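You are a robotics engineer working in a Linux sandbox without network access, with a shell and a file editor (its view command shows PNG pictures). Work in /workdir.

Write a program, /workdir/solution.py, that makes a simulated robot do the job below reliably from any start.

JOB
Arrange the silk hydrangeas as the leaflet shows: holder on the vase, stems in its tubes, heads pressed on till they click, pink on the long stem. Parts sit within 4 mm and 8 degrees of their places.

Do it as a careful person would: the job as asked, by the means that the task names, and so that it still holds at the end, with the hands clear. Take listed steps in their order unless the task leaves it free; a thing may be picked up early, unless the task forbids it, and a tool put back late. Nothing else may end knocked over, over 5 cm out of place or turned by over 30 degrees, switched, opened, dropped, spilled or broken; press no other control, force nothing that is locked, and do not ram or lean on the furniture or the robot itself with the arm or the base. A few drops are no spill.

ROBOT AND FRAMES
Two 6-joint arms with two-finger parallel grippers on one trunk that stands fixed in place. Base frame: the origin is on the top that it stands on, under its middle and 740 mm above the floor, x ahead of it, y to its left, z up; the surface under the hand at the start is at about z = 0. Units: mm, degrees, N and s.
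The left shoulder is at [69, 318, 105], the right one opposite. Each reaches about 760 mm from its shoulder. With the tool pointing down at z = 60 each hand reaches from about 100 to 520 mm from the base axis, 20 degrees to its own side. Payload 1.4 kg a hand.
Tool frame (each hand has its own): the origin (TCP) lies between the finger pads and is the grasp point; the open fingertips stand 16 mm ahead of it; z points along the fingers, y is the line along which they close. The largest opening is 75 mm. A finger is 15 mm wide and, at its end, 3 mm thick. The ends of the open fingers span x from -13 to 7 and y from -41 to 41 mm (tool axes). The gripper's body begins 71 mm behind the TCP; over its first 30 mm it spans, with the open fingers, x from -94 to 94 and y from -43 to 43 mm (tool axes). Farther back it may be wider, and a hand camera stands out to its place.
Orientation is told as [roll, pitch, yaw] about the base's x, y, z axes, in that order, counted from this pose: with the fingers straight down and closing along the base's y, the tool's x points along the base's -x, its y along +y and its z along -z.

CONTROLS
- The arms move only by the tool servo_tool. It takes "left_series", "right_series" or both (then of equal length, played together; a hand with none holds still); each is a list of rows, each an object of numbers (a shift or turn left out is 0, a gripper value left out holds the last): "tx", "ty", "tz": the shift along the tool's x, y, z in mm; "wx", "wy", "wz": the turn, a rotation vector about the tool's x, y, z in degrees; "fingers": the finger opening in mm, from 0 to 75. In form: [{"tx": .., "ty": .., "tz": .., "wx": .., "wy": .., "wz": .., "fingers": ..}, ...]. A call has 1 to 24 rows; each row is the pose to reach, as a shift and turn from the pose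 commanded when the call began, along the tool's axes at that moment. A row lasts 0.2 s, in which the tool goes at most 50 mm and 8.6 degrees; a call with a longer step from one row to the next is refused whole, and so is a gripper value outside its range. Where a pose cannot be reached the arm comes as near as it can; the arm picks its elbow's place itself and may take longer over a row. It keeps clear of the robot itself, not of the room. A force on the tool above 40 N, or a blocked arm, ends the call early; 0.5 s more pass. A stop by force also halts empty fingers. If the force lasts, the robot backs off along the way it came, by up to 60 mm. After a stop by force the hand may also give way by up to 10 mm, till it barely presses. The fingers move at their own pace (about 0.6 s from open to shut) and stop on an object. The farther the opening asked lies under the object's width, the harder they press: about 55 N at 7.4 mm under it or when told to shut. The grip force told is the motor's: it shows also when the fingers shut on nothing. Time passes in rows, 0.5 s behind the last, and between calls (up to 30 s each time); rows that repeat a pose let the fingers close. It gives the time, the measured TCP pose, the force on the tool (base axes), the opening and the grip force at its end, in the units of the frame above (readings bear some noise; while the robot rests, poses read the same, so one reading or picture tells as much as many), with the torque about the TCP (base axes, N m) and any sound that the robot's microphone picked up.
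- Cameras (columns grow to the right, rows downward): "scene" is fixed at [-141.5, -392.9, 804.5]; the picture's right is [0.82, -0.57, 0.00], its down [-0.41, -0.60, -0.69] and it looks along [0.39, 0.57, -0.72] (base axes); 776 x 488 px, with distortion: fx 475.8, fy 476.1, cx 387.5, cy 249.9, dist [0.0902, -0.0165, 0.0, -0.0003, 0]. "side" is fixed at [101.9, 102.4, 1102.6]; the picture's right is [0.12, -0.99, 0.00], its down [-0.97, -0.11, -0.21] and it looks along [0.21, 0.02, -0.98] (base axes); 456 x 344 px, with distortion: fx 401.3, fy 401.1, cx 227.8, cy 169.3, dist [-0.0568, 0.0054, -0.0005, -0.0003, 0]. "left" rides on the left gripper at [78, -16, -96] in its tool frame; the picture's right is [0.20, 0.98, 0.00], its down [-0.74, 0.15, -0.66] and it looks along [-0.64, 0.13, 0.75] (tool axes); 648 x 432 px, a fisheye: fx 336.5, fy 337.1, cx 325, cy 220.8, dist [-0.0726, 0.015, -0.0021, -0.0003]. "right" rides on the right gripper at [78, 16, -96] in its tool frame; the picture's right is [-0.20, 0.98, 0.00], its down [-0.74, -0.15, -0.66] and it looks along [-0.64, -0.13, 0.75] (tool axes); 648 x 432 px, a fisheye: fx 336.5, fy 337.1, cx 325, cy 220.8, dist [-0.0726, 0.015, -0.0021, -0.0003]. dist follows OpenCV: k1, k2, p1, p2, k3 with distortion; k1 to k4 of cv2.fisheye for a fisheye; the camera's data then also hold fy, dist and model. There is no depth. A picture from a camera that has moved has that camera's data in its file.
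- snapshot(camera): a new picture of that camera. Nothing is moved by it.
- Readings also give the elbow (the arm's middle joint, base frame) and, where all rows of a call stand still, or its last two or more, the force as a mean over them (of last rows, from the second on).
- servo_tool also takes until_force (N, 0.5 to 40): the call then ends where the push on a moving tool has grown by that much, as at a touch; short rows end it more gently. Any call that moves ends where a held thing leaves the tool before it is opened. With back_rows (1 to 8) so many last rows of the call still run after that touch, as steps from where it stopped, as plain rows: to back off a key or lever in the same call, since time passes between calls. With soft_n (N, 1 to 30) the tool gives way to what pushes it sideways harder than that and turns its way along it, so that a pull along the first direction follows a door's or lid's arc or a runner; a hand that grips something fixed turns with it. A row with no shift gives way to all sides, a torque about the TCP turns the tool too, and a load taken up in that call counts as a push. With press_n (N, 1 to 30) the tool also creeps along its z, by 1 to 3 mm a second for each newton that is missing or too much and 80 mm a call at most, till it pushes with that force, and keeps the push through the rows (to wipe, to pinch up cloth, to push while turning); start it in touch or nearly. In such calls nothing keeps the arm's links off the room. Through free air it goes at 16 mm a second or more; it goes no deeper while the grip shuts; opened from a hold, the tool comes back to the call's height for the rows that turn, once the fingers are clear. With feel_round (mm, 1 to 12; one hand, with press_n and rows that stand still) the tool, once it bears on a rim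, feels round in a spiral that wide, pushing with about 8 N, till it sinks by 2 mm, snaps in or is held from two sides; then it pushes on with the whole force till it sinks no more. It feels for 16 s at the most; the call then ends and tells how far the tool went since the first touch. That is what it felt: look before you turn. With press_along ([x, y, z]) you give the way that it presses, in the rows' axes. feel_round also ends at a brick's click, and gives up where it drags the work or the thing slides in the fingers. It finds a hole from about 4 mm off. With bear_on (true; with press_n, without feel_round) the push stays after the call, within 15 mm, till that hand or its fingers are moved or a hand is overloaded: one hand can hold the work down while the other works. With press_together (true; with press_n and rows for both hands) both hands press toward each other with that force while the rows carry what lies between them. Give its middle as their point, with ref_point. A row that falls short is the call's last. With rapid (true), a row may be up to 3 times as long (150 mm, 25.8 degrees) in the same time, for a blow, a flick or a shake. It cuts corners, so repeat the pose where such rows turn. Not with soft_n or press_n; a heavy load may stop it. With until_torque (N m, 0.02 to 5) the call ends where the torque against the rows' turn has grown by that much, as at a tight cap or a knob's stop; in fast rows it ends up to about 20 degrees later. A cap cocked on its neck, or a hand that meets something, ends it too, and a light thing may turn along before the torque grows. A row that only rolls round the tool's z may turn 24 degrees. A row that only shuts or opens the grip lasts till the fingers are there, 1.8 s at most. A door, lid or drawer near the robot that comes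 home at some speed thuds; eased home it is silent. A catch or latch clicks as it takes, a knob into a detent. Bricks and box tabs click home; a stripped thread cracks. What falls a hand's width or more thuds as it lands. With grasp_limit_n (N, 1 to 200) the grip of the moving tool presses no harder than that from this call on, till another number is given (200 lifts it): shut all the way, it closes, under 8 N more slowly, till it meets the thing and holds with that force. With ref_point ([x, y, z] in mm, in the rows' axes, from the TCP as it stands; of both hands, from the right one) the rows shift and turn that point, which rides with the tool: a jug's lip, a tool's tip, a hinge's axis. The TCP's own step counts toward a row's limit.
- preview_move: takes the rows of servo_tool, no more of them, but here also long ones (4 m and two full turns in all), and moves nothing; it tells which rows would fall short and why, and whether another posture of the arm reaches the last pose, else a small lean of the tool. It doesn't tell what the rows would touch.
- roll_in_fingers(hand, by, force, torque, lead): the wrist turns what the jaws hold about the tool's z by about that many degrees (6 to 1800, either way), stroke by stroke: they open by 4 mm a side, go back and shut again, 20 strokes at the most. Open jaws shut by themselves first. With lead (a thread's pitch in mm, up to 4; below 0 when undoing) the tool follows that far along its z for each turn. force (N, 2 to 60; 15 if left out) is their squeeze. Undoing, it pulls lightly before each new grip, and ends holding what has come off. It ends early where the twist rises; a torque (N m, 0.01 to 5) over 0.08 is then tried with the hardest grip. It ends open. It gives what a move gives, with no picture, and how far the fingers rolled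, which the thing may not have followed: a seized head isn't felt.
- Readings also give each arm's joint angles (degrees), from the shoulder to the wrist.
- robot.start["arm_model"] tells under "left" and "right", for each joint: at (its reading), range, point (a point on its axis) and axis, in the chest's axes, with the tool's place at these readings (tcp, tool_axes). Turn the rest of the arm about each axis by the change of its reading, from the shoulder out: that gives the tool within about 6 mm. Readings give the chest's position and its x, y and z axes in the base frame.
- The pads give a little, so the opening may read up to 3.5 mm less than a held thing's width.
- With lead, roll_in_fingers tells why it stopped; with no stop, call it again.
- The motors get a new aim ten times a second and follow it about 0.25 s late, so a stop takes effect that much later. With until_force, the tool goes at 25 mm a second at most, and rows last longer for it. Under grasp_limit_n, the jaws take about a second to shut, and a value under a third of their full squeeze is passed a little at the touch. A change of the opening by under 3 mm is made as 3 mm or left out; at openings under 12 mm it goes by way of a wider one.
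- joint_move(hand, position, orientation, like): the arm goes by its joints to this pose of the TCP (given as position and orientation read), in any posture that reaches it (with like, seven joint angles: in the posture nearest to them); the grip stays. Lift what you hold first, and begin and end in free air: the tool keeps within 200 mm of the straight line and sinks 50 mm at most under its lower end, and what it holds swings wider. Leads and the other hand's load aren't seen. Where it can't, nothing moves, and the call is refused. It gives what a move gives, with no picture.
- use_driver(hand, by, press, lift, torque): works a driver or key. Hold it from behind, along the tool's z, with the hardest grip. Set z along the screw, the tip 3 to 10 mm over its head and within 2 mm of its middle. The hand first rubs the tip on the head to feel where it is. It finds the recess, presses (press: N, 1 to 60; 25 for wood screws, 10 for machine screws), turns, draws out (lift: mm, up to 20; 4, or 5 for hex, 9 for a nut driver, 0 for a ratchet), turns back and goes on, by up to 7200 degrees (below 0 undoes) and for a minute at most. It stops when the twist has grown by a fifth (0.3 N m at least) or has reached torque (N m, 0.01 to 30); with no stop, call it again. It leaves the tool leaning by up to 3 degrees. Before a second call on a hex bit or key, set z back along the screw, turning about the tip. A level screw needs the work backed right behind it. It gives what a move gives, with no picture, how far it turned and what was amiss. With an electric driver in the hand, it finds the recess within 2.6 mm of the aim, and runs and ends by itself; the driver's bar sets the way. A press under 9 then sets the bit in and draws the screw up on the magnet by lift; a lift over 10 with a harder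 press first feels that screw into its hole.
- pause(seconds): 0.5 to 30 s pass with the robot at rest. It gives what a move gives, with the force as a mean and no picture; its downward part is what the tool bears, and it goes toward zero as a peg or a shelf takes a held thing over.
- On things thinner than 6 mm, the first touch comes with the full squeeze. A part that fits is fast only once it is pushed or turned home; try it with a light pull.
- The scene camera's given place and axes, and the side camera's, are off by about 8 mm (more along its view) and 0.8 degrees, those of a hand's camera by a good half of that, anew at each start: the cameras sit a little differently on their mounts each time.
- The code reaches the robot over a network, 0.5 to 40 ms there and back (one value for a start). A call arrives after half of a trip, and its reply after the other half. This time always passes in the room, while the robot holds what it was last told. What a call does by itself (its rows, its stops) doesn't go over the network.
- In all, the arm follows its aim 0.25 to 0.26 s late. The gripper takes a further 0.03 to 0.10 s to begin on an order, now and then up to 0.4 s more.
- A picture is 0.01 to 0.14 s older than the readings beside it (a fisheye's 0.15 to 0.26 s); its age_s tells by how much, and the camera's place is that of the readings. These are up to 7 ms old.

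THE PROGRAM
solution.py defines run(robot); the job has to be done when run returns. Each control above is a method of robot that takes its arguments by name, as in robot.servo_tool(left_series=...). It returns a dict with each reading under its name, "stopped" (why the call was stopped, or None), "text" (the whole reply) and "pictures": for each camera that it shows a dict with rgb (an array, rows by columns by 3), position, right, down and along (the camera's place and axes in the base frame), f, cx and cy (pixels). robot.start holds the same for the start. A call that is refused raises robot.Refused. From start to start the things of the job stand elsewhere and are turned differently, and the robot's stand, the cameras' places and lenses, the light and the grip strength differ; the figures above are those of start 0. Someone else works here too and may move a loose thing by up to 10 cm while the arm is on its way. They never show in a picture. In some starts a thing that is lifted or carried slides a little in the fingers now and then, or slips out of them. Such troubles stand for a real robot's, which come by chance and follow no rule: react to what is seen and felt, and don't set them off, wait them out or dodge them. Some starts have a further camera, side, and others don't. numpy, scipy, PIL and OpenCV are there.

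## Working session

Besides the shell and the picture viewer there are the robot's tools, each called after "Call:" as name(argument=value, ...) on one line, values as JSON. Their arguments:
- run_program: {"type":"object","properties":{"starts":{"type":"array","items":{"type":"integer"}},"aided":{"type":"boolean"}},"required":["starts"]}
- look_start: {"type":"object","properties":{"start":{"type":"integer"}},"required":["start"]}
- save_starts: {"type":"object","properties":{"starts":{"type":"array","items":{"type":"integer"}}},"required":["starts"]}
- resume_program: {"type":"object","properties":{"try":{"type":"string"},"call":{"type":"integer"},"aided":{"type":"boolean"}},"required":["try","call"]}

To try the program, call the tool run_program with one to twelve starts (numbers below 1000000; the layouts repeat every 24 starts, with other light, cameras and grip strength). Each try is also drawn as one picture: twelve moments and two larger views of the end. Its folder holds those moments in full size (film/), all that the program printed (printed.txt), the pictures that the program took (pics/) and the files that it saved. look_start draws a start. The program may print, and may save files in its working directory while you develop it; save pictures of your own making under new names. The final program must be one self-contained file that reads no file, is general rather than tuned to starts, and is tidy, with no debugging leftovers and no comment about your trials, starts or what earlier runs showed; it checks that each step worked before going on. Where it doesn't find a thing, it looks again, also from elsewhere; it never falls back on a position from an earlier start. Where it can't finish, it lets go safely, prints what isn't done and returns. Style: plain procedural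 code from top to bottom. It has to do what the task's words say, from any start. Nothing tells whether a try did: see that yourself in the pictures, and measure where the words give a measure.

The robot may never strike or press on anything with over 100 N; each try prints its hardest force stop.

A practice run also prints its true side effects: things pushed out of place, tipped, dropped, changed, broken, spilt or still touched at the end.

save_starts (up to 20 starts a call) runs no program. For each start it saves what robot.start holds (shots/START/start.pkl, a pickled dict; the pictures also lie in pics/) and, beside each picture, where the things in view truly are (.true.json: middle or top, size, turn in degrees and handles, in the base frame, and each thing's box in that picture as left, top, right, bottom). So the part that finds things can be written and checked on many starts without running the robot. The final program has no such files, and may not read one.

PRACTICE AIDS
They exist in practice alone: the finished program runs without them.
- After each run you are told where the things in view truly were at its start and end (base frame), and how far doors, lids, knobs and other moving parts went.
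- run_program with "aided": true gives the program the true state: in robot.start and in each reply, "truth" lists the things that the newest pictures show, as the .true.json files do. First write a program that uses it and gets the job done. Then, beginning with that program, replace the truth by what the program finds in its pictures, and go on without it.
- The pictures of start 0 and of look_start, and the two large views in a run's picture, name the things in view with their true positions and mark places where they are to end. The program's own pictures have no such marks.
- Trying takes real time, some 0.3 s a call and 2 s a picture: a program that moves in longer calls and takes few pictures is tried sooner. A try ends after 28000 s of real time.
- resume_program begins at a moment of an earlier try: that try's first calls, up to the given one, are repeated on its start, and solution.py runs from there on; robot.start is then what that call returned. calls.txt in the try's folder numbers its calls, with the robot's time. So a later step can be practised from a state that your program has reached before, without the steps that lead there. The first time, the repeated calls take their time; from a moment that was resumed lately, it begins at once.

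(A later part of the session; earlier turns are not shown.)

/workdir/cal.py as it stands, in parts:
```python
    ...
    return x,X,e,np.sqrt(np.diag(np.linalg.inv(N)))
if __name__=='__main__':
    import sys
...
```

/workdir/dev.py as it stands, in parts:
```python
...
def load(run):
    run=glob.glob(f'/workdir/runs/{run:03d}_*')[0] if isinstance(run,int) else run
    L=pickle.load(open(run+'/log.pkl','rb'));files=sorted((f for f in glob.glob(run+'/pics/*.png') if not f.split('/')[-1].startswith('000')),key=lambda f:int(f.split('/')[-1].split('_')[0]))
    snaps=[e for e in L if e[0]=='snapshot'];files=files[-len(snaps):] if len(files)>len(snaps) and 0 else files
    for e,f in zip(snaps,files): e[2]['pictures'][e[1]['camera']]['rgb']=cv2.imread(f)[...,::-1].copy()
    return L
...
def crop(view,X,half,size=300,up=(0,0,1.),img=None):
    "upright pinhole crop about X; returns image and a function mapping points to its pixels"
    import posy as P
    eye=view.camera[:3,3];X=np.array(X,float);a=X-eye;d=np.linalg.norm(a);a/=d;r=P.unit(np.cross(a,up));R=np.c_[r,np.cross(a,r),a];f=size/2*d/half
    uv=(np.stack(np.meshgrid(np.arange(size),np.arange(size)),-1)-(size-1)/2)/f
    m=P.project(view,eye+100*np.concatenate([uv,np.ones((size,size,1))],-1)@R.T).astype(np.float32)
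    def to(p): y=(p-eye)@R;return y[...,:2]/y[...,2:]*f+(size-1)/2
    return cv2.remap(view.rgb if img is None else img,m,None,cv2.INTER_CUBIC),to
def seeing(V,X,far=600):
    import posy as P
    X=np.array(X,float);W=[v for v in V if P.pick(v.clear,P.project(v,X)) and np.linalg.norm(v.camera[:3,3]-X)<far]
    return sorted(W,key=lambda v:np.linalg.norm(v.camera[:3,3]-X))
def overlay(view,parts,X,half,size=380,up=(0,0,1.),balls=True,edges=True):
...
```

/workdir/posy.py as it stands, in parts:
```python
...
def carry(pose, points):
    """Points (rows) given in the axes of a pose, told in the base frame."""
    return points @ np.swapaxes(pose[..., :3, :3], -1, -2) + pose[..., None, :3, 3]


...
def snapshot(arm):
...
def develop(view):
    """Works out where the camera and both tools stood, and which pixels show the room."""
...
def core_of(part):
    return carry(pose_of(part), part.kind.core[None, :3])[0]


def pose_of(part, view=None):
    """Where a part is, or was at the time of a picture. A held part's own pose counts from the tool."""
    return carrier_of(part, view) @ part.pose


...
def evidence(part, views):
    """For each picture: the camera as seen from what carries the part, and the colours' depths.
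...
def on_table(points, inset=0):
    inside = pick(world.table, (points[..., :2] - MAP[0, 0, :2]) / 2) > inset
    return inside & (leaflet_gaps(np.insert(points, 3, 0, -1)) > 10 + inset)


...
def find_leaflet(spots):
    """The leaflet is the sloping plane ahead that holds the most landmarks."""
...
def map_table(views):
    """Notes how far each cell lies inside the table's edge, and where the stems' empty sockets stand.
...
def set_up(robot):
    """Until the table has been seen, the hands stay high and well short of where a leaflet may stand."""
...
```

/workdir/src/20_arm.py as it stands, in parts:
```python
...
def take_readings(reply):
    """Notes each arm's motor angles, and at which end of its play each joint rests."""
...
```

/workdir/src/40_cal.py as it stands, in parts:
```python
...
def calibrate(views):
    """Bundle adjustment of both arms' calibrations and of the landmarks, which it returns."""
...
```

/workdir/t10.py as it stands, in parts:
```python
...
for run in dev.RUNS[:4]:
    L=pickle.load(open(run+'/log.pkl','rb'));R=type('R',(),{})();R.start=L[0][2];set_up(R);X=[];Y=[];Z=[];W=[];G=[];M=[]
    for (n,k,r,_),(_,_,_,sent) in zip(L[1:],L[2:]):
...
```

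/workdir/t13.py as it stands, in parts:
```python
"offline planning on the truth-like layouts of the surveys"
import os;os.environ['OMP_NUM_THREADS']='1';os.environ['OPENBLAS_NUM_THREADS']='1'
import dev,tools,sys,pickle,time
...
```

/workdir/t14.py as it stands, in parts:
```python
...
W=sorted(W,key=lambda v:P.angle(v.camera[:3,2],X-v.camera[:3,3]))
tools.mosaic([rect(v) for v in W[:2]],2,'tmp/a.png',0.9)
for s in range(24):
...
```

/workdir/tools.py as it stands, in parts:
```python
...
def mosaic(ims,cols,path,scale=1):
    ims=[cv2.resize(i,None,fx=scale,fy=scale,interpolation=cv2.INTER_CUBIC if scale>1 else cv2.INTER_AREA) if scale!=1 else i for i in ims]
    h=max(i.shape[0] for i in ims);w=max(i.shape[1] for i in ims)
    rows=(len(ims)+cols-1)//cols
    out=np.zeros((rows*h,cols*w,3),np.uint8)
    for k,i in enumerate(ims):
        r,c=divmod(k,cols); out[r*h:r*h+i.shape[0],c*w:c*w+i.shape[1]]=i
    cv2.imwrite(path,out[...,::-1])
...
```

```bash
cd /workdir && cut -c1-210 runs/011_start0/trace.txt; sed -n '100,130p' tmp/mon.txt
```

```text
    4    2 hold left width 0.0 grip 40
   12    5 hold right width 0.0 grip 42
  168   82 take_stock [v9l v11l v14l v16l v18l v20l]
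  168   82   search <vase 0> [v9l v11l v14l v16l v18l v20l] -> 0.55 [395.7 174.   77.7] az 0 tilt 0.0 
  168   82   measure [<vase 0>] [v25l v38l v44l v29l v34l v72r] [3] -> None [397.9 174.9  75.9] az 52 tilt 1.4 fit 0.78 moved [ 0.9 -2.2 -1.8  0.8  1.1  0. ] 
  168   82   search <holder 1> [v9l v11l v14l v16l v18l v20l] -> 0.62 [ 191.8 -213.    16.2] az -160 tilt 10.6 
  168   82   search <pink head 2> [v9l v11l v14l v16l v18l v20l] -> 0.67 [ 270.6 -179.5   19.8] az 0 tilt 0.0 
  168   82   search <white head 3> [v9l v11l v14l v16l v18l v20l] -> 0.72 [ 386.  -143.8   19.2] az 0 tilt 0.0 
  168   82   search <white head 4> [v9l v11l v14l v16l v18l v20l] -> 0.64 [349.7 -25.5  21.9] az 0 tilt 0.0 
  168   82   search <short stem 5> [v9l v11l v14l v16l v18l v20l] -> 0.81 [337.8 490.5  11.3] az -85 tilt 49.5 
  168   82   search <short stem 6> [v9l v11l v14l v16l v18l v20l] -> 0.80 [263.6 406.8  12.8] az -144 tilt 56.1 
  168   82   search <short stem 7> [v9l v11l v14l v16l v18l v20l] -> 0.81 [235.9 509.3  13.7] az -104 tilt 52.0 
  168   82   locate <short stem 5>
  206   86     track <short stem 5> [v84l v86l] 5.00 -> 0.76 [337.4 491.1   9.7] az -85 tilt 49.3 moved [ 0.8 -0.3 -1.6 -0.6 -0.2 -0.7] 
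  206   86     measure [<short stem 5>] [v84l v86l] [2] -> None [338.2 489.4   9.4] az -85 tilt 48.5 fit 0.51 moved [ 1.2  0.7  1.2  0.7 -0.8 -0. ] 
  213   89   locate <short stem 6>
  226   94     track <short stem 6> [v92l v94l] 5.00 -> 0.63 [262.7 406.1  12.3] az -144 tilt 55.9 moved [ 1.1  0.2  0.6  0.1 -0.2 -2.1] 
  226   94     measure [<short stem 6>] [v92l v94l] [2] -> None [261.4 405.9  10.1] az -144 tilt 55.3 fit 0.80 moved [ 2.5 -0.3 -0.2 -0.1 -0.6  0. ] 
  230   96   locate <short stem 7>
  239  100     track <short stem 7> [v98l v100l] 5.00 -> 0.72 [235.4 509.8  13.9] az -104 tilt 51.1 moved [-0.4 -0.6 -0.2 -0.4 -0.8  0.7] 
  239  100     measure [<short stem 7>] [v98l v100l] [2] -> None [235.7 509.   13.2] az -104 tilt 50.3 fit 0.48 moved [ 1.   0.5  0.1  0.3 -0.9 -0. ] 
  248  103 locate <vase 0>
  261  109   track <vase 0> [v106r v109l] 5.00 -> 0.25 [397.5 179.9  79. ] az 52 tilt 1.4 fit 0.78 moved [ 5.   0.5 -0.9 -0.  -0.   0. ] 
  261  109   measure [<vase 0>] [v106r v109l] [2] -> None [398.7 175.8  79.7] az -23 tilt 2.1 fit 0.61 moved [-4.1 -1.3  0.7  1.1 -1.9 -0. ] 
  261  109 checkpoint 1
  261  109 install <holder 1> <vase 0> .
  261  109   locate <holder 1>
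  277  115     track <holder 1> [v112r v115l] 5.00 -> 0.66 [ 192.3 -214.4   16.1] az -164 tilt 10.7 moved [ 0.1  1.5 -0.1  0.6  0.1 -5.9] 
  277  115     measure [<holder 1>] [v112r v115l] [2] -> None [ 191.5 -213.4   18.3] az -161 tilt 10.2 fit 0.60 moved [ 0.1 -1.2  2.2 -0.6 -0.6  3.5] 
  277  115   choose <holder 1> . . . -> plan(left cost 1.5 grip [  10.4   -3.3   41.4   93.1 -103.4  -31.3])  
  277  115   take <holder 1> plan(left cost 1.5 grip [  10.4   -3.3   41.4   93.1 -103.4  -31.3])
  288  118     hold left width 30.0 grip 0
  288  119     track <holder 1> [v119l] 0 -> 0.18 [ 191.5 -213.4   18.3] az -161 tilt 10.2 fit 0.60 moved [ 0.  0. -0.  0.  0. -0.] 
  288  119     track <holder 1> [v112r v115l v119l] 0 -> 0.49 [ 191.5 -213.4   18.3] az -161 tilt 10.2 fit 0.60 moved [ 0.  0. -0.  0.  0. -0.] 
  288  119     measure [<holder 1>] [v112r v115l v119l] [2] -> None [ 191.6 -213.7   18.8] az -164 tilt 10.3 fit 0.70 moved [-0.1  0.3  0.5  0.6  0.1  0.1] 
  298  125     creep left . . -> [ 0.5 -0.2 -0.7  0.4 -1.6 -1.2] F [-1.1  3.5  0.4] 
  299  126     hold left width 12.9 grip 33
  299  126   lift <holder 1>
  306  132     creep left . . 6 2 -> [  1.2  -2.1 -28.3  -0.2  -0.5  -0.3] F [ 1.6 -5.  -2.4] 
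  306  133     track <holder 1> [v133l] 1.50 -> 0.46 [ 190.3 -214.2   13.9] az -101 tilt 17.4 fit 0.70 moved [  1.    2.1  -7.7 -15.3  -0.5  -2.9] 
  306  133     measure [<holder 1>] [v133l] [2] -> None [ 191.6 -215.    15. ] az -106 tilt 15.6 fit 0.38 moved [-1.2  0.8  1.2  2.3  0.2  0.7] 
  306  133   choose <holder 1> None . . 2.00 -> plan(left cost 0.8 grip [  12.3   -2.4   41.    92.6 -101.1  -31.7])  
  306  133   put_in <holder 1> plan(left cost 0.8 grip [  12.3   -2.4   41.    92.6 -101.1  -31.7])
  317  135     line_up <holder 1> .
  317  135       sight <holder 1> False
  331  141         track <vase 0> [v138r v140r v141l] 4 -> -0.07 [397.8 171.6  78.8] az -23 tilt 2.1 fit 0.61 moved [-4.2  0.8 -0.9  0.  -0.  -0. ] 
  331  141         sight SETBACK the vase is not where it should be
  331  141       line_up SETBACK the vase is not where it should be
  331  141     put_in SETBACK the vase is not where it should be
  331  141   choose <holder 1> None . . 2.00 -> plan(left cost 0.8 grip [  12.3   -2.4   41.    92.6 -101.1  -31.7])  
  331  141   put_in <holder 1> plan(left cost 0.8 grip [  12.3   -2.4   41.    92.6 -101.1  -31.7])
  342  144     line_up <holder 1> .
  342  144       sight <holder 1> False
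  358  151         track <vase 0> [v147r v150r v151l] 4 -> -0.49 [395.9 169.8  78.8] az -23 tilt 2.1 fit 0.61 moved [-1.9  1.9 -0.1  0.  -0.  -0. ] 
  358  151         sight SETBACK the vase is not where it should be
  358  151       line_up SETBACK the vase is not where it should be
  358  151     put_in SETBACK the vase is not where it should be
  358  151   choose <holder 1> None . . 2.00 -> plan(left cost 0.8 grip [  12.3   -2.4   41.    92.6 -101.1  -31.7])  
  358  151   put_in <holder 1> plan(left cost 0.8 grip [  12.3   -2.4   41.    92.6 -101.1  -31.7])
  370  154     line_up <holder 1> .
  370  154       sight <holder 1> False
  385  161         track <vase 0> [v157r v160r v161l] 4 -> -0.27 [395.3 169.5  78.2] az -23 tilt 2.1 fit 0.61 moved [-0.3  0.6 -0.6  0.  -0.  -0. ] 
  385  161         sight SETBACK the vase is not where it should be
  385  161       line_up SETBACK the vase is not where it should be
  385  161     put_in SETBACK the vase is not where it should be
  385  161   install SETBACK the holder is not in its place
Mem:            3984         594        3337          13         275        3390
  PID   RSS %CPU CMD
    1 16388  0.3 /process_api --firecracker-init --addr 0.0.0.0:2024 --max-ws-buffer-size 32768 --block-local-connections --log-vsock-port 5002 --cont
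09:31:18
Mem:            3984         610        3317          13         278        3374
  PID   RSS %CPU CMD
    1 16332  0.3 /process_api --firecracker-init --addr 0.0.0.0:2024 --max-ws-buffer-size 32768 --block-local-connections --log-vsock-port 5002 --cont
09:31:38
Mem:            3984         612        3311          13         282        3372
  PID   RSS %CPU CMD
    1 16228  0.3 /process_api --firecracker-init --addr 0.0.0.0:2024 --max-ws-buffer-size 32768 --block-local-connections --log-vsock-port 5002 --cont
09:31:58
Mem:            3984         748        3146          13         311        3236
  PID   RSS %CPU CMD
09:32:18
Mem:            3984         768        3121          13         316        3216
  PID   RSS %CPU CMD
```

View /workdir/runs/011_start0/film.png

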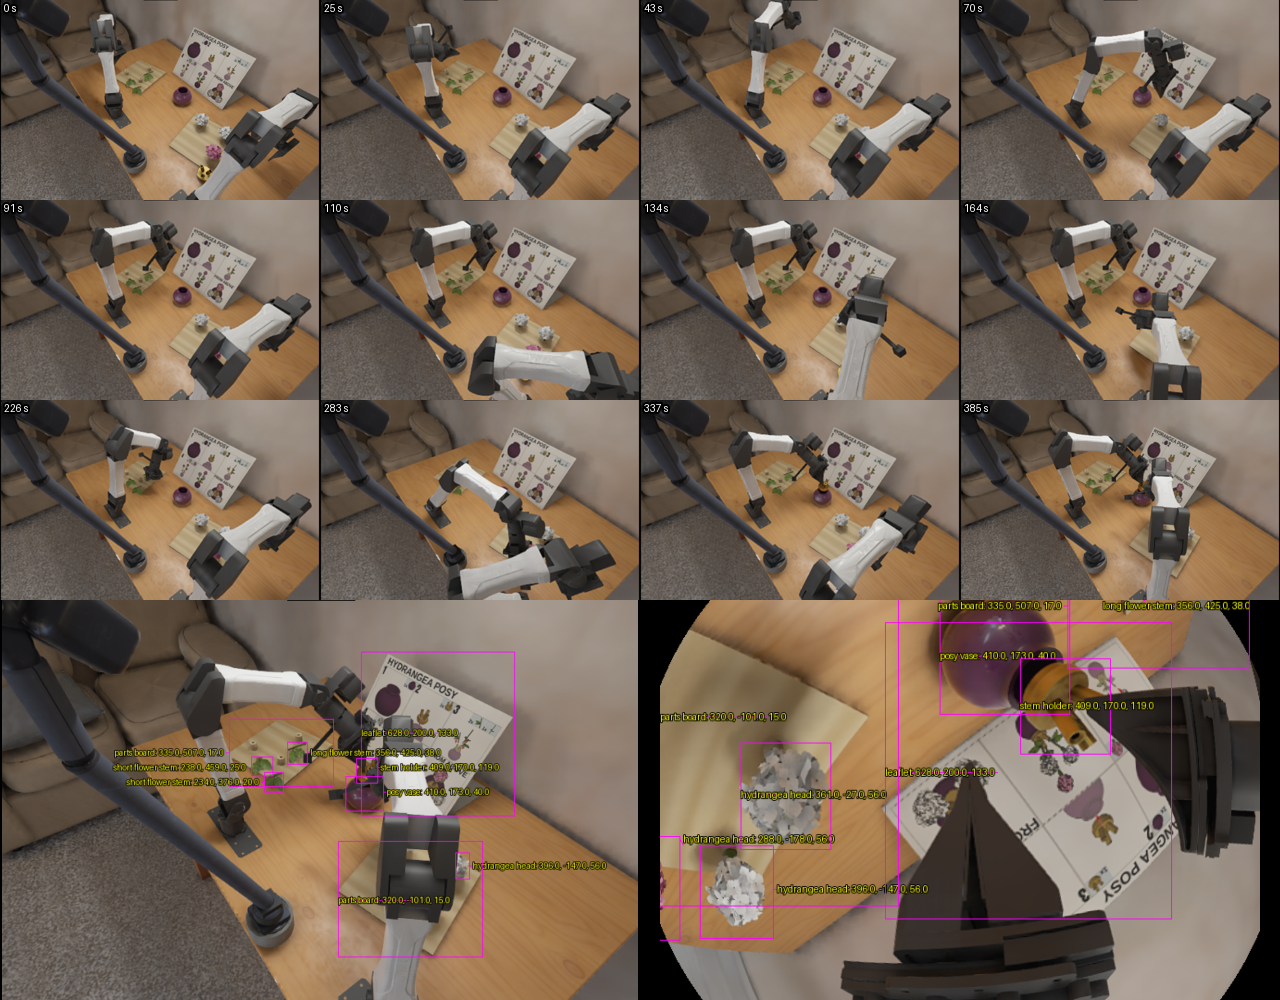

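```bash
cd /workdir && ls runs/011_start0/pics | head -8; ls runs/011_start0/pics | wc -l; head -5 runs/011_start0/calls.txt; sed -n '118,136p' runs/011_start0/calls.txt | cut -c1-200; cat > ev.py <<'E'
"views of logged events:  ev.py RUN CALL[,CALL] [half] "
import os;os.environ['OMP_NUM_THREADS']='1'
import sys,pickle,glob,numpy as np,cv2,dev,tools,posy as P
KIND={k.name:k for k in (P.VASE,P.HOLDER,P.LONG_STEM,P.SHORT_STEM,P.PINK_HEAD,P.WHITE_HEAD)}
def folder(r): return glob.glob('/workdir/runs/%03d_start%s*'%(int(r.split(':')[0]),r.split(':')[1]))[0] if ':' in r else r
def folder(r):
    n,s=r.split(':');return [f for f in glob.glob('/workdir/runs/%03d_*'%int(n)) if f.split('start')[1].split('_')[0]==s][0]
def events(run): return pickle.load(open(run+'/events.pkl','rb'))
def log(run): return pickle.load(open(run+'/log.pkl','rb'))
def world(run):
    ck=sorted(glob.glob(run+'/ck_*.pkl'),key=os.path.getmtime)
    if not ck: ck=[open(run+'/from.txt').read()]
    w=pickle.load(open(ck[-1],'rb'))[0];P.world.__dict__.update(w.__dict__)
    for p in P.world.parts: p.kind=KIND[p.kind.name]
def image(run,number,arm):
    f=glob.glob(run+'/pics/%03d_%s*.png'%(number,arm))
    return tools.rd(f[0]) if f else np.zeros((432,648,3),np.uint8)
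def view(run,v):
    arm=P.world.arms[v['arm']=='right'];V=P.Record(**v);V.arm=arm;V.rgb=image(run,v['number'],v['arm']);P.develop(V);V.camera=v['camera'];V.states=v['states'];return V
def setup(run,e):
    "the world's parts as after the event; returns parts and views"
    V=[view(run,v) for v in e['views']]
    for p,k,T in zip(P.world.parts,e['kinds'],V[-1].poses): p.kind,p.pose,p.arm=KIND[k],T,None
    for i,p in enumerate(P.world.parts):
        if e.get('held') and e['held'][i]: p.arm=P.world.arms[e['held'][i]=='right'];p.pose=np.linalg.inv(V[-1].states[p.arm.name].tool)@p.pose
    return [P.world.parts[i] for i in e['parts']],V
def find(run,call,name=None): return [e for e in events(run) if e['call']==call and name in (None,e['name'])][-1]
if __name__=='__main__':
    half=float(sys.argv[1]);balls='b' in sys.argv[2];ims=[];cols=int(sys.argv[2][-1])
    for spec in sys.argv[3:]:
        r,calls=spec.split('@');run=folder(r);world(run)
        for c in calls.split(','):
            parts,V=setup(run,find(run,int(c)))
            for v in V[-3:]:
                T=P.pose_of(parts[0],v);X=T[:3,3] if len(parts)>1 else P.carry(T,parts[0].kind.core[None,:3])[0]
                im=dev.overlay(v,parts,X,half,360,balls=balls,edges='n' not in sys.argv[2]);cv2.putText(im,'%s v%d%s %.0f'%(r,v.number,v.arm.name[0],np.linalg.norm(v.camera[:3,3]-X)),(4,14),0,.5,(255,255,255),1);ims.append(im)
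    tools.mosaic(ims,cols,'tmp/a.png')
E
sed -i "s/kinds=\[p.kind.name for p in W.parts\],/kinds=[p.kind.name for p in W.parts],held=[p.arm and p.arm.name for p in W.parts],/" dev2.py
python - <<'E'
import ev,numpy as np,posy as P
run=ev.folder('11:0');L=ev.log(run);ev.world(run)
for i in range(119,135):
    n,k,r,sent=L[i]
    if n=='servo_tool': print(i+1,r['left_position'],r['left_force'],np.round(sent[0],1),r['left_joint angles'],r['stopped'])
print(L[128][2]['text'])
E
```

```text
000_left.json
000_left.png
000_right.json
000_right.png
000_scene.json
000_scene.png
000_side.json
000_side.png
124
1 3.2 s servo_tool
2 4.3 s servo_tool
3 8.6 s servo_tool
4 10.3 s servo_tool
5 11.7 s servo_tool
118 288.3 s servo_tool
119 288.3 s snapshot
120 289.9 s servo_tool
121 291.4 s servo_tool
122 292.9 s servo_tool
123 294.4 s servo_tool
124 296.0 s servo_tool
125 297.5 s servo_tool
126 299.2 s servo_tool
127 300.3 s servo_tool
128 301.7 s servo_tool
129 302.8 s servo_tool
130 303.9 s servo_tool
131 305.0 s servo_tool
132 306.1 s servo_tool
133 306.2 s snapshot
134 312.0 s servo_tool
135 317.1 s servo_tool
136 322.6 s servo_tool
120 [180.7, -170.9, 96.8] [-0.5, 1.1, 0.6] [-77.2  14.7 101.4  16.1  -2.9   3.8] [76.8, 17.3, 0.0, 100.9, 15.5, 92.5, -3.7] None
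121 [182.3, -178.2, 94.9] [0.0, 2.1, 2.0] [-77.1  18.  101.3  14.3  -2.8   3.3] [76.8, 18.2, 0.0, 100.9, 13.2, 92.5, -3.5] None
122 [183.8, -186.3, 88.4] [0.6, 1.5, 1.3] [-77.   19.3 101.1  12.   -2.7   3. ] [76.8, 19.7, 0.0, 100.9, 10.6, 92.6, -3.1] None
123 [185.6, -193.9, 83.6] [-0.7, 6.7, -0.2] [-76.9  20.7 101.1   9.7  -2.6   2.8] [76.8, 21.7, 0.0, 99.3, 10.5, 92.6, -2.9] None
124 [187.4, -199.8, 76.3] [-0.6, 4.4, 0.2] [-76.9  22.8  98.3  10.   -2.6   2.5] [76.7, 23.3, 0.0, 99.1, 8.7, 92.5, -2.6] None
125 [187.8, -206.9, 70.5] [-1.1, 3.5, 0.4] [-76.9  24.1  98.6   7.3  -2.6   2.2] [76.8, 24.6, 0.0, 99.1, 6.3, 92.0, -3.2] None
126 [188.1, -208.3, 71.6] [-1.3, 5.3, 0.0] [-76.8  25.5  98.8   5.2  -1.4   3.8] [76.8, 24.7, 0.0, 99.1, 5.9, 91.9, -3.4] None
127 [187.6, -208.5, 72.8] [1.1, -3.0, -2.1] [-76.8  25.5  98.8   5.2  -1.4   3.8] [76.7, 24.5, 0.0, 99.0, 6.0, 91.9, -2.9] None
128 [186.5, -206.3, 73.2] [0.6, -3.6, -2.9] [-76.8  23.   98.9   6.9  -1.6   2.1] [76.7, 24.3, 0.0, 99.0, 6.8, 91.5, -3.3] None
129 [186.7, -206.4, 73.5] [0.2, -2.7, -2.7] [-76.8  22.3  98.9   7.3  -0.8   3.8] [76.7, 24.3, 0.0, 99.0, 6.7, 91.6, -3.1] None
130 [187.0, -206.4, 73.5] [1.1, -1.3, -3.2] [-76.8  22.2  98.9   5.5  -1.    2.5] [76.7, 24.3, 0.0, 99.0, 6.8, 91.6, -3.0] None
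131 [187.1, -206.5, 73.7] [0.9, -3.5, -2.0] [-76.7  22.1  99.    5.4  -1.2   2.7] [76.7, 24.2, 0.0, 99.0, 6.7, 91.6, -3.5] None
132 [187.0, -206.5, 74.2] [1.6, -5.0, -2.4] [-76.7  22.   99.    5.4  -1.3   3.9] [76.7, 24.2, 0.0, 99.0, 6.7, 91.6, -3.0] None
134 [354.7, -74.5, 259.9] [3.3, -4.3, 0.1] [-76.7  21.9  99.    5.3  -1.4   2.7] [47.9, -0.5, 0.0, 100.5, 11.1, 82.0, 11.3] None
135 [403.1, 188.2, 151.7] [4.3, -2.6, 0.6] [-47.8  -2.2 100.5  10.7   8.6 -10.7] [9.1, -8.3, 0.0, 115.3, 31.2, 65.8, -17.7] None
t: 302.8
left_position: [186.7, -206.4, 73.5]
left_orientation: [5.2, -49.8, -81.5]
left_force: [0.2, -2.7, -2.7]
left_ft_torque: [0.04, -0.05, 0.01]
left_gripper_width: 12.9
left_grasp_force: 32.9
left_joint angles: [76.7, 24.3, 0.0, 99.0, 6.7, 91.6, -3.1]
left_elbow: [89.1, 175.0, 346.1]
right_position: [193.7, -363.2, 190.6]
right_orientation: [-0.2, -33.4, -24.6]
right_force: [2.3, 1.4, 1.2]
right_ft_torque: [-0.02, -0.05, -0.03]
right_gripper_width: 0.0
right_grasp_force: 42.3
right_joint angles: [-25.3, -45.1, 0.0, 119.4, 72.4, 89.9, -0.6]
right_elbow: [-90.9, -229.0, 290.9]
left joints allow a turn about the tool's z of: [110.0, -120.0]
chest position: [-0.2, 0.0, 105.0]
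chest axes: [[1.0, 0.0, 0.0], [0.0, 1.0, 0.0], [0.0, 0.0, 1.0]]
```

```bash
cd /workdir && ls runs/011_start0/pics | sed -n '9,124p' | grep png | tr '\n' ' '; python - <<'E'
import ev,numpy as np,posy as P
for s in '012':
  run=ev.folder('11:'+s);L=ev.log(run) ;last={}
  for i,(n,k,r,sent) in enumerate(L):
    T=r.get('truth')
    if T:
      T=T['things'] if isinstance(T,dict) else T
      for t in T:
        c=np.array(t['centre']);key=t['name']
        if not any(np.linalg.norm(c-x)<1.5 for x in last.get(key,[])):
            if i>82: print(s,i+1,key,c,t.get('tilt'))
            last.setdefault(key,[]).append(c)
print(T[0])
E
```

```text
011_left.png 014_left.png 018_left.png 021_left.png 023_left.png 026_left.png 028_left.png 032_left.png 035_left.png 037_left.png 040_left.png 044_left.png 047_left.png 049_left.png 052_left.png 054_left.png 057_left.png 061_right.png 064_right.png 068_right.png 070_right.png 073_right.png 075_right.png 078_right.png 081_right.png 084_right.png 086_right.png 089_right.png 092_right.png 095_right.png 097_right.png 099_right.png 102_right.png 104_right.png 107_left.png 109_left.png 113_left.png 116_left.png 119_left.png 121_left.png 123_left.png 126_left.png 129_left.png 133_right.png 136_left.png 140_right.png 143_left.png 148_left.png 163_left.png 169_right.png 171_right.png 172_left.png 179_right.png 183_right.png 184_left.png 191_right.png 194_right.png 195_left.png 0 128 stem holder [ 196. -213.   31.] 10
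0 134 stem holder [368. -96. 230.] 19
0 134 hydrangea head [ 288. -178.   56.] 14
0 135 stem holder [414. 171. 121.] 3
0 139 stem holder [413. 172. 120.] 3
0 146 stem holder [411. 172. 120.] 3
0 154 stem holder [410. 171. 119.] 3
1 127 stem holder [ 250. -299.   40.] 0
1 128 stem holder [ 249. -299.   42.] 1
1 129 stem holder [ 251. -299.   44.] 1
1 130 stem holder [ 251. -299.   50.] 1
1 131 stem holder [ 250. -299.   55.] 1
1 132 stem holder [ 251. -299.   59.] 1
1 133 stem holder [ 252. -299.   65.] 1
1 135 stem holder [400. -67. 125.] 3
1 140 stem holder [401. -66. 126.] 3
1 144 stem holder [400. -64. 126.] 3
1 152 stem holder [399. -63. 125.] 3
2 125 posy vase [305. 235.  40.] 0
{'name': 'posy vase', 'centre': [305.0, 235.0, 40.0], 'size': [108.0, 108.0, 80.0], 'yaw': 44.0, 'tilt': 0, 'foot_top_z': [0.0, 80.0]}
```

```bash
cd /workdir && python - <<'E'
s=open('ev.py').read()
a=s.index('def image');b=s.index('def view')
s=s[:a]+'''_files={}
def image(run,number,arm):
    if run not in _files:
        L=log(run);first=int(open(run+'/first.txt').read()) if os.path.exists(run+'/first.txt') else 0
        calls=[first+i+1 for i,e in enumerate(L) if e[0]=='snapshot']
        F=sorted((f for f in glob.glob(run+'/pics/*.png') if not f.split('/')[-1].startswith('000')),key=lambda f:int(f.split('/')[-1].split('_')[0]))
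        _files[run]=dict(zip(calls,F[-len(calls):] if first else F))
    return tools.rd(_files[run][number]) if number in _files[run] else np.zeros((432,648,3),np.uint8)
'''+s[b:]
s=s.replace("def folder(r): return glob.glob('/workdir/runs/%03d_start%s*'%(int(r.split(':')[0]),r.split(':')[1]))[0] if ':' in r else r\n","")
open('ev.py','w').write(s)
E
cat > t15.py <<'E'
import ev,dev,tools,sys,cv2,numpy as np,posy as P
ims=[]
for r,c in (('11:0',109),('11:0',141),('11:0',151),('11:1',140)):
    run=ev.folder(r);ev.world(run)
    e=[e for e in ev.events(run) if e['call']>=c and e['parts']==[0]][0];parts,V=ev.setup(run,e)
    for v in V[:2]:
        X=P.core_of(parts[0])+[0,0,15]
        ims.append(dev.overlay(v,parts,X,85,300))
        d=P.evidence(parts[0],[v])[0].depths[...,P.PURPLE].astype(np.float32)
        m=np.where(np.isnan(d)[...,None],[0,0,160],(d>0)[...,None]*[255,255,255]).astype(np.uint8)
        ims.append(dev.crop(v,X,85,300,img=m)[0])
tools.mosaic(ims,4,'tmp/a.png')
E
python t15.py; grep -n "vase" runs/011_start2/trace.txt | cut -c1-170
```

```text
4:  165   82   search <vase 0> [v9l v11l v14l v16l v18l v20l] -> 0.41 [347.7 191.7  77.3] az 0 tilt 0.0 
5:  165   82   measure [<vase 0>] [v38l v29l v34l v80r v69r v14l] [3] -> None [348.  191.8  77. ] az -21 tilt 0.8 fit 0.85 moved [ 0.3 -0.  -0.4  0.7  0.5 -0. ] 
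22:  253  104 locate <vase 0>
23:  264  108   track <vase 0> [v106l v108r] 5.00 -> -0.00 [345.3 191.   80. ] az -21 tilt 0.8 fit 0.85 moved [-2.7  0.8 -0.  -0.   0.   0. ] 
24:  264  108   search <vase 0> [v106l v108r] -> 0.19 [ 421.9 -477.4   80.2] az 0 tilt 0.0 fit 0.85 
25:  271  112   search <vase 0> [v106l v108r v110l v112r] -> 0.20 [ 420.7 -470.6   83.4] az 0 tilt 0.0 fit 0.85 
26:  280  116   search <vase 0> [v106l v108r v110l v112r v114l v116r] -> 0.19 [ 419.7 -469.7   79.6] az 0 tilt 0.0 fit 0.85 
27:  288  120   search <vase 0> [v106l v108r v110l v112r v114l v116r] -> 0.25 [ 305.1 -421.7   81.5] az 0 tilt 0.0 fit 0.85 
28:  298  124   search <vase 0> [v106l v108r v110l v112r v114l v116r] -> 0.24 [ 307.5 -429.6   80.2] az 0 tilt 0.0 fit 0.85 
29:  309  129   search <vase 0> [v106l v108r v110l v112r v114l v116r] -> -9 none 
30:  322  135   search <vase 0> [v106l v108r v110l v112r v114l v116r] -> 0.24 [ 304.5 -422.5   80.4] az 0 tilt 0.0 fit 0.85 
31:  337  141   search <vase 0> [v106l v108r v110l v112r v114l v116r] -> 0.25 [ 306.2 -426.2   80.8] az 0 tilt 0.0 fit 0.85 
32:  347  146   search <vase 0> [v106l v108r v110l v112r v114l v116r] -> -9 none 
33:  365  152   search <vase 0> [v106l v108r v110l v112r v114l v116r] -> -9 none 
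34:  382  158   search <vase 0> [v106l v108r v110l v112r v114l v116r] -> -9 none 
35:  397  164   search <vase 0> [v106l v108r v110l v112r v114l v116r] -> -9 none 
36:  411  170   locate SETBACK the vase is not to be seen
```

View /workdir/tmp/a.png

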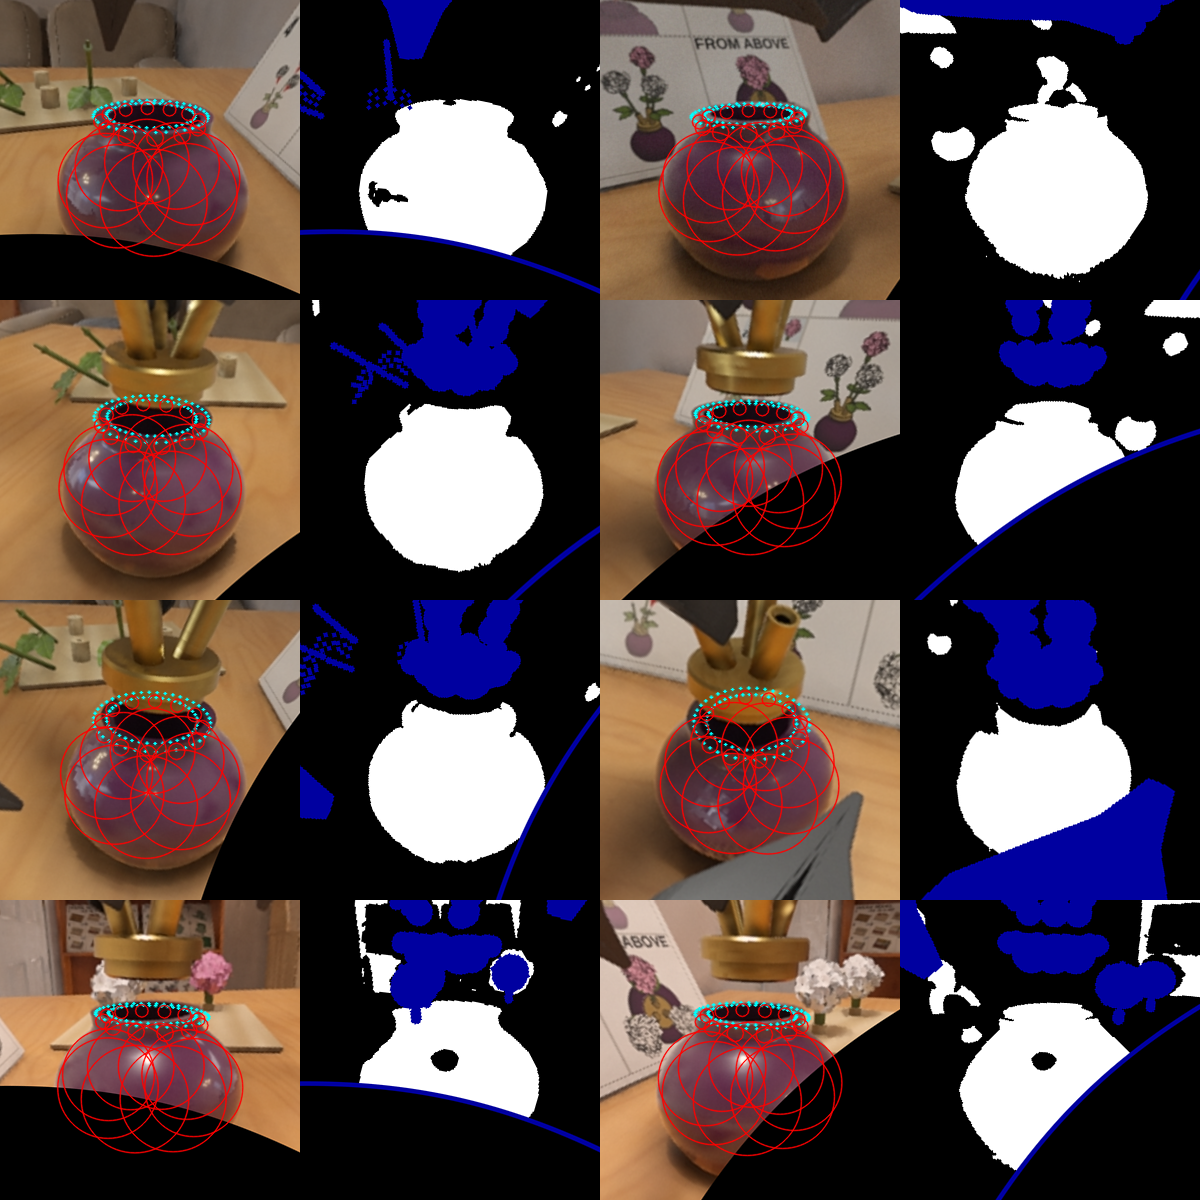

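```bash
cd /workdir && grep -n "holder\|creep\|hold" runs/011_start1/trace.txt | cut -c1-200 | sed -n '4,22p'; python ev.py 55 e4 11:0@119,133 11:1@118,134 2>&1 | tail -3
```

```text
26:  248  106 install <holder 1> <vase 0> .
27:  248  106   locate <holder 1>
28:  268  112     track <holder 1> [v108r v112l] 5.00 -> 0.51 [ 250.1 -294.4   17.1] az -120 tilt 3.2 moved [-1.7  2.2 -1.4  1.7  3.7 -0.1] 
29:  268  112     measure [<holder 1>] [v108r v112l] [2] -> None [ 248.8 -296.5   19.6] az 7 tilt 0.6 fit 0.77 moved [ 1.6 -1.7  2.6 -2.7 -2.2 -0.2] 
30:  268  112   choose <holder 1> . . . -> plan(right cost 1.6 grip [  29.1    3.3   29.4   27.6 -155.5  -14.6])  
31:  268  112   take <holder 1> plan(right cost 1.6 grip [  29.1    3.3   29.4   27.6 -155.5  -14.6])
32:  288  117     hold right width 30.0 grip 0
33:  288  118     track <holder 1> [v118r] 0 -> 0.45 [ 248.8 -296.5   19.6] az 7 tilt 0.6 fit 0.77 moved [ 0.  0.  0. -0. -0. -0.] 
34:  288  118     track <holder 1> [v108r v112l v118r] 0 -> 0.44 [ 248.8 -296.5   19.6] az 7 tilt 0.6 fit 0.77 moved [ 0.  0.  0. -0. -0. -0.] 
35:  288  118     measure [<holder 1>] [v108r v112l v118r] [2] -> None [ 248.3 -296.7   19.7] az 16 tilt 0.8 fit 0.79 moved [ 0.1 -0.5  0.1 -0.2 -0.1 -0.2] 
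36:  299  125     creep right . . -> [ 0.2 -0.9  0.1  1.  -0.6  0.6] F [-0.8  1.1  2.7] 
37:  300  126     hold right width 12.8 grip 33
38:  300  126   lift <holder 1>
39:  310  133     creep right . . 6 2 -> [ 0.  -1.2 -1.1 -0.1  0.1 -0.3] F [-1.6 -0.4 -4.3] 
40:  310  134     track <holder 1> [v134r] 1.50 -> 0.58 [ 247.6 -298.3   50.2] az 13 tilt 4.8 fit 0.79 moved [ 1.4 -0.3  0.1 -3.9 -0.1 -2.1] 
41:  310  134     measure [<holder 1>] [v134r] [2] -> None [ 247.  -296.3   51. ] az 7 tilt 1.9 fit 0.64 moved [-2.  -0.3  0.7  2.8  0.3  0.7] 
42:  310  134   choose <holder 1> None . . 2.00 -> plan(right cost 0.9 grip [  30.2    3.4   27.1   28.  -154.2  -15.4])  
43:  310  134   put_in <holder 1> plan(right cost 0.9 grip [  30.2    3.4   27.1   28.  -154.2  -15.4])
44:  316  136     line_up <holder 1> .
```

View /workdir/tmp/a.png

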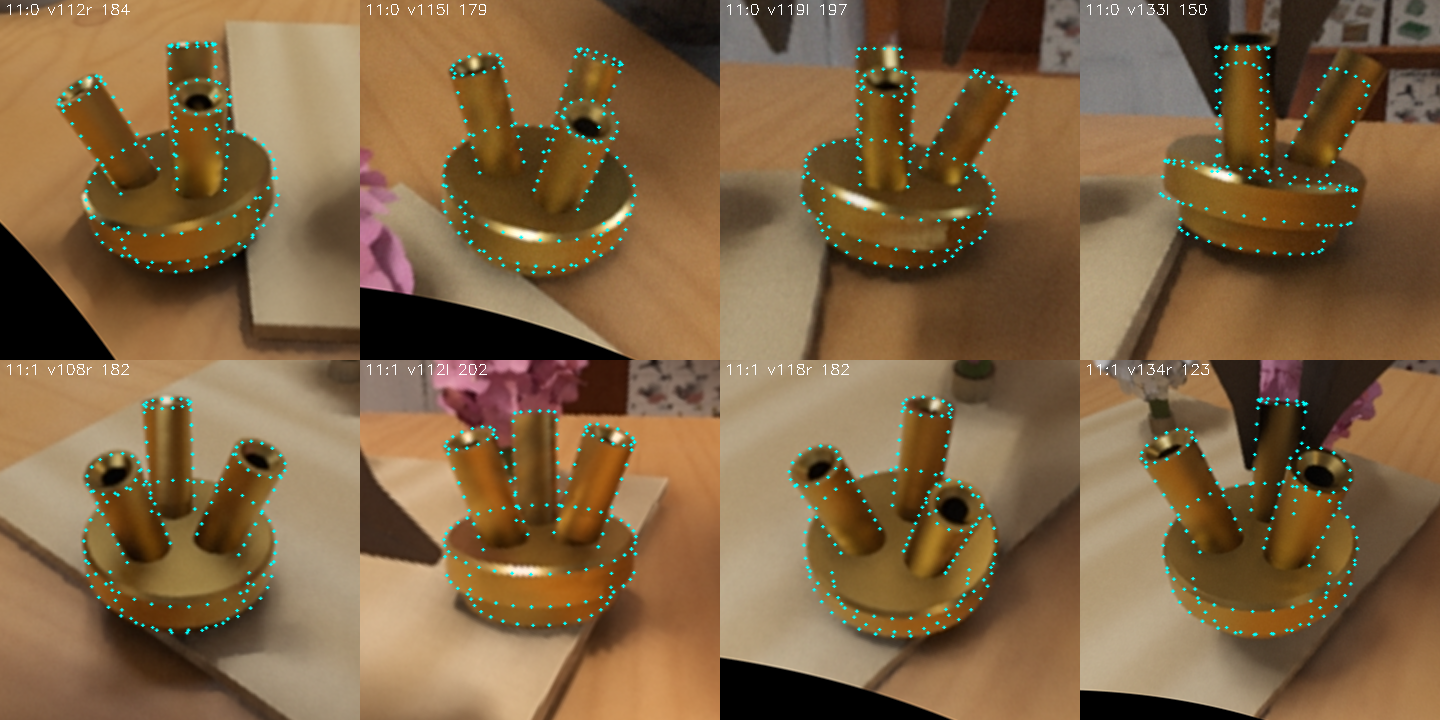

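```bash
cd /workdir && grep -h "measure \[<short" runs/011_start[12]/trace.txt | cut -c1-150; python ev.py 62 e4 11:0@86,94,100 11:1@$(grep -h "measure \[<short" runs/011_start1/trace.txt | awk '{print $2}' | paste -sd,) 2>&1 | tail -3
```

```text
  208   87     measure [<short stem 5>] [v84l v87r] [2] -> None [312.9 267.4  11.2] az -170 tilt 48.8 fit 0.74 moved [ 0.6  0.1  1.7  0.3  0.1 -0. ] 
  219   93     measure [<short stem 6>] [v91r v93l] [2] -> None [310.6 266.8  13.5] az -170 tilt 48.5 fit 0.54 moved [ 2.9 -0.6  1.   0.8 -2.4 -0. ] 
  231   99     measure [<short stem 7>] [v97r v99l] [2] -> None [168.3 163.8   4.6] az 110 tilt 48.7 fit 0.63 moved [ 2.6  1.5 -1.  -0.3 -0.8 -0. ] 
  206   86     measure [<short stem 5>] [v84l v86l] [2] -> None [459.9 468.   10.6] az 134 tilt 48.4 fit 0.47 moved [ 1.2 -1.8  1.  -1.6 -0.9 -0. ] 
  227   94     measure [<short stem 6>] [v91l v94l] [2] -> None [264.4 337.3  11.4] az 152 tilt 55.5 fit 0.75 moved [ 1.1 -0.8  0.  -0.3 -0.1 -0. ] 
  247  102     measure [<short stem 7>] [v99l v102l] [2] -> None [303.6 607.    4. ] az -112 tilt 46.6 fit 0.62 moved [ 0.5  0.3 -0.8  0.3 -0.2 -0. ] 
```

View /workdir/tmp/a.png

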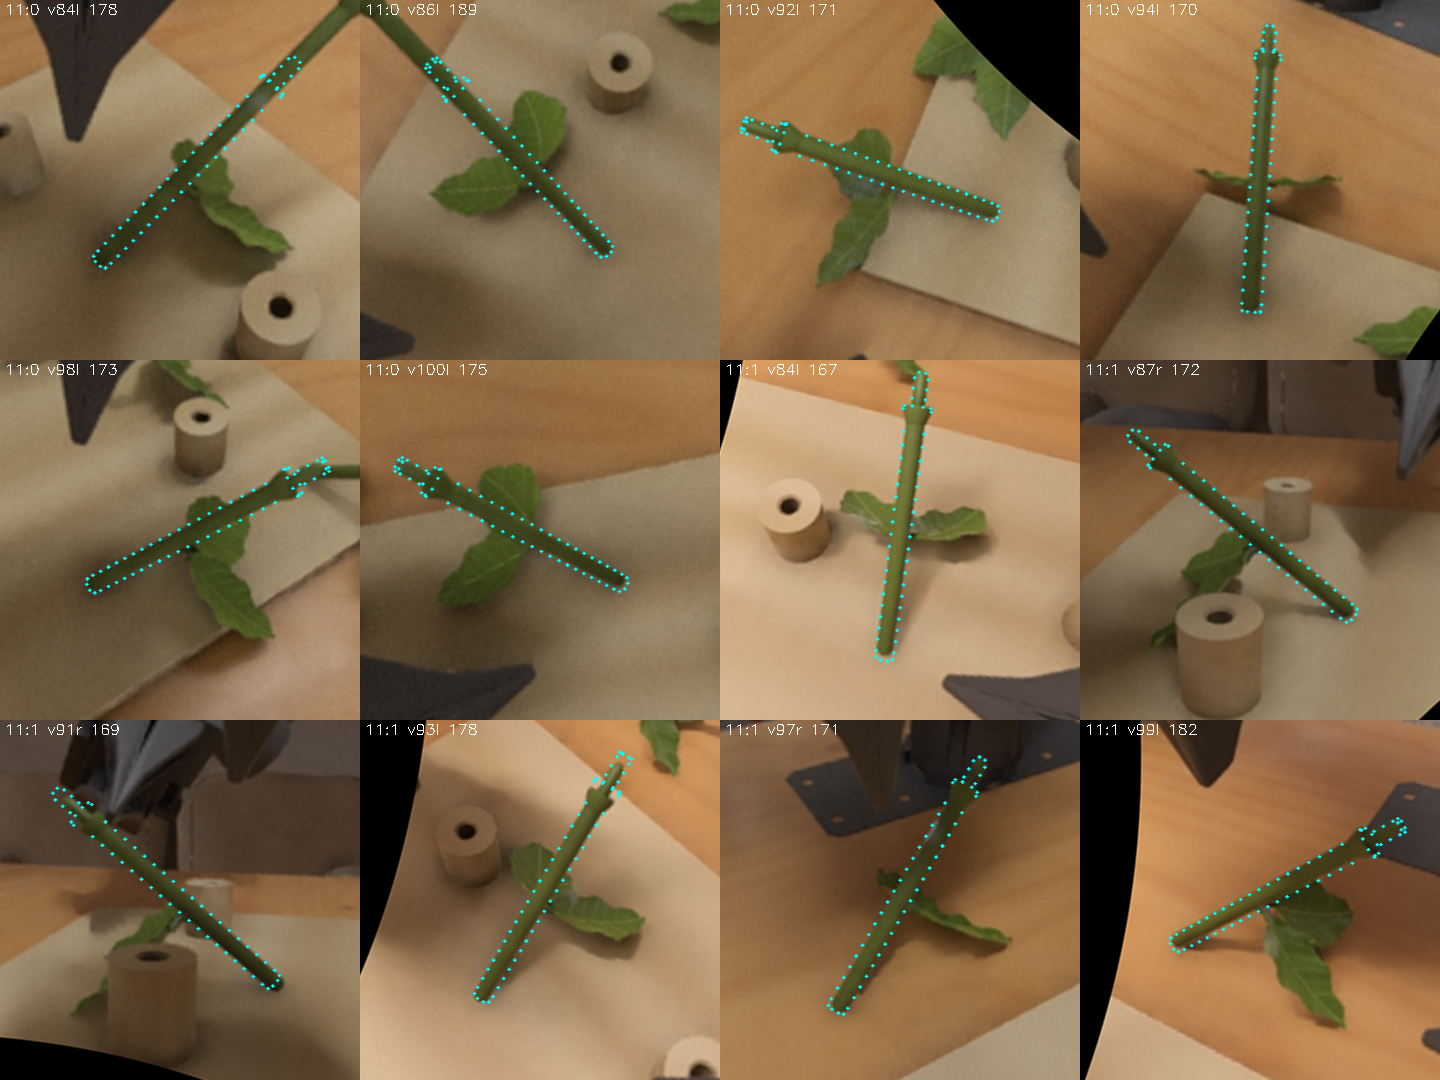

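```bash
cd /workdir && cat >> ev.py <<'E'
E
python - <<'E'
s=open('ev.py').read()
s=s.replace("if __name__=='__main__':",'''def survey(run,calibrated=True):
    "the first 34 views of a run, with the arms calibrated (cached)"
    L=log(run)
    if L[0][0]=='start': L=L[1:]
    R=P.Record(start=next(e[2] for e in L if 'left_position' in e[2]));P.set_up(R);V=[]
    F=sorted((f for f in glob.glob(run+'/pics/*.png') if not f.split('/')[-1].startswith('000')),key=lambda f:int(f.split('/')[-1].split('_')[0]))
    for i,(n,k,r,sent) in enumerate(L):
        if n=='snapshot':
            r['pictures'][k['camera']]['rgb']=tools.rd(F[len(V)]);R.snapshot=lambda camera:r
            V.append(P.snapshot(P.world.arms[k['camera']=='right']));V[-1].number=i+1;V[-1].arm.sample=V[-1]
            if len(V)==34: break
        elif 'left_position' in r: P.take_readings(r)
    if not os.path.exists(run+'/cal2.pkl'):
        spots=P.calibrate(V);pickle.dump(([a.calibration for a in P.world.arms],spots),open(run+'/cal2.pkl','wb'))
    c,spots=pickle.load(open(run+'/cal2.pkl','rb'))
    for a,k in zip(P.world.arms,c): a.calibration=k
    for v in V: P.develop(v)
    return V,spots
if __name__=='__main__':''')
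open('ev.py','w').write(s)
E
grep -h "search" runs/011_start1/trace.txt | cut -c1-150
cat > t16.py <<'E'
import ev,dev,tools,sys,cv2,numpy as np,posy as P
ims=[]
for r,c,k in (('11:0',94,1),('11:0',94,0),('11:1',87,0),('11:1',87,1)):
    run=ev.folder(r);ev.world(run)
    parts,V=ev.setup(run,ev.find(run,c));v=V[k];T=parts[0].pose
    for z in (90,4): ims.append(dev.overlay(v,parts,P.carry(T,np.array([[0,0,z]]))[0],14,360,up=T[:3,2],balls=False))
run=ev.folder('11:1');V,spots=ev.survey(run);P.find_leaflet(spots);P.map_table(V)
X=np.array([548,337,35.]);print(P.on_table(X),P.world.leaflet)
for v in dev.seeing(V,X)[:4]: ims.append(dev.crop(v,X,90,360)[0]);print(v.number,np.linalg.norm(v.camera[:3,3]-X))
tools.mosaic(ims,4,'tmp/a.png')
E
python t16.py
```

```text
  164   82   search <vase 0> [v9l v11l v14l v16l v18l v20l] -> 0.54 [394.1 -55.   77.7] az 0 tilt 0.0 
  164   82   search <holder 1> [v9l v11l v14l v16l v18l v20l] -> 0.55 [ 248.3 -296.5   18.6] az 124 tilt 1.5 
  164   82   search <pink head 2> [v9l v11l v14l v16l v18l v20l] -> 0.73 [ 279.2 -393.    22.4] az 0 tilt 0.0 
  164   82   search <white head 3> [v9l v11l v14l v16l v18l v20l] -> 0.71 [ 418.5 -288.5   18.7] az 0 tilt 0.0 
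  164   82   search <white head 4> [v9l v11l v14l v16l v18l v20l] -> 0.53 [ 404.  -410.9   13.1] az 0 tilt 0.0 
  164   82   search <short stem 5> [v9l v11l v14l v16l v18l v20l] -> 0.77 [313.1 267.   11.7] az -170 tilt 48.5 
  164   82   search <short stem 6> [v9l v11l v14l v16l v18l v20l] -> 0.47 [310.8 269.6  10.2] az -166 tilt 49.3 (3s)
  164   82   search <short stem 7> [v9l v11l v14l v16l v18l v20l] -> 0.46 [170.8 164.6   5.5] az 110 tilt 49.0 (3s)Traceback (most recent call last):
  File "/workdir/t16.py", line 8, in <module>
    X=np.array([548,337,35.]);print(P.on_table(X),P.world.leaflet)
                                    ~~~~~~~~~~^^^
  File "/workdir/posy.py", line 652, in on_table
    return inside & (leaflet_gaps(np.insert(points, 3, 0, -1)) > 10 + inset)
                     ~~~~~~~~~~~~^^^^^^^^^^^^^^^^^^^^^^^^^^^^^
  File "/workdir/posy.py", line 871, in leaflet_gaps
    outside = np.stack([off, abs(across) - world.leaflet.half_width, balls[..., 2] - world.leaflet.top], -1)
    raise ValueError('all input arrays must have the same shape')
ValueError: all input arrays must have the same shape
```

```bash
cd /workdir && sed -i 's/print(P.on_table(X),P.world.leaflet)/print(P.on_table(X[None]),P.world.leaflet,P.world.sockets)/' t16.py && python t16.py
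```

```text
[ True] namespace(pose=array([[ -0.02,   0.51,  -0.86, 598.53],
       [ -1.  ,  -0.01,   0.01, -12.11],
       [ -0.  ,   0.86,   0.51, 137.61],
       [  0.  ,   0.  ,   0.  ,   1.  ]]), half_width=np.float64(228.1046134715789), top=272) [[280. 218.  14.  11.]
 [280. 218.  25.  11.]
 [400. 250.  14.  11.]
 [400. 250.  25.  11.]
 [278. 338.  14.  11.]
 [278. 338.  25.  11.]]
36 396.1427643023314
20 412.8974393186177
38 426.7678572972421
22 429.85474220019654
```

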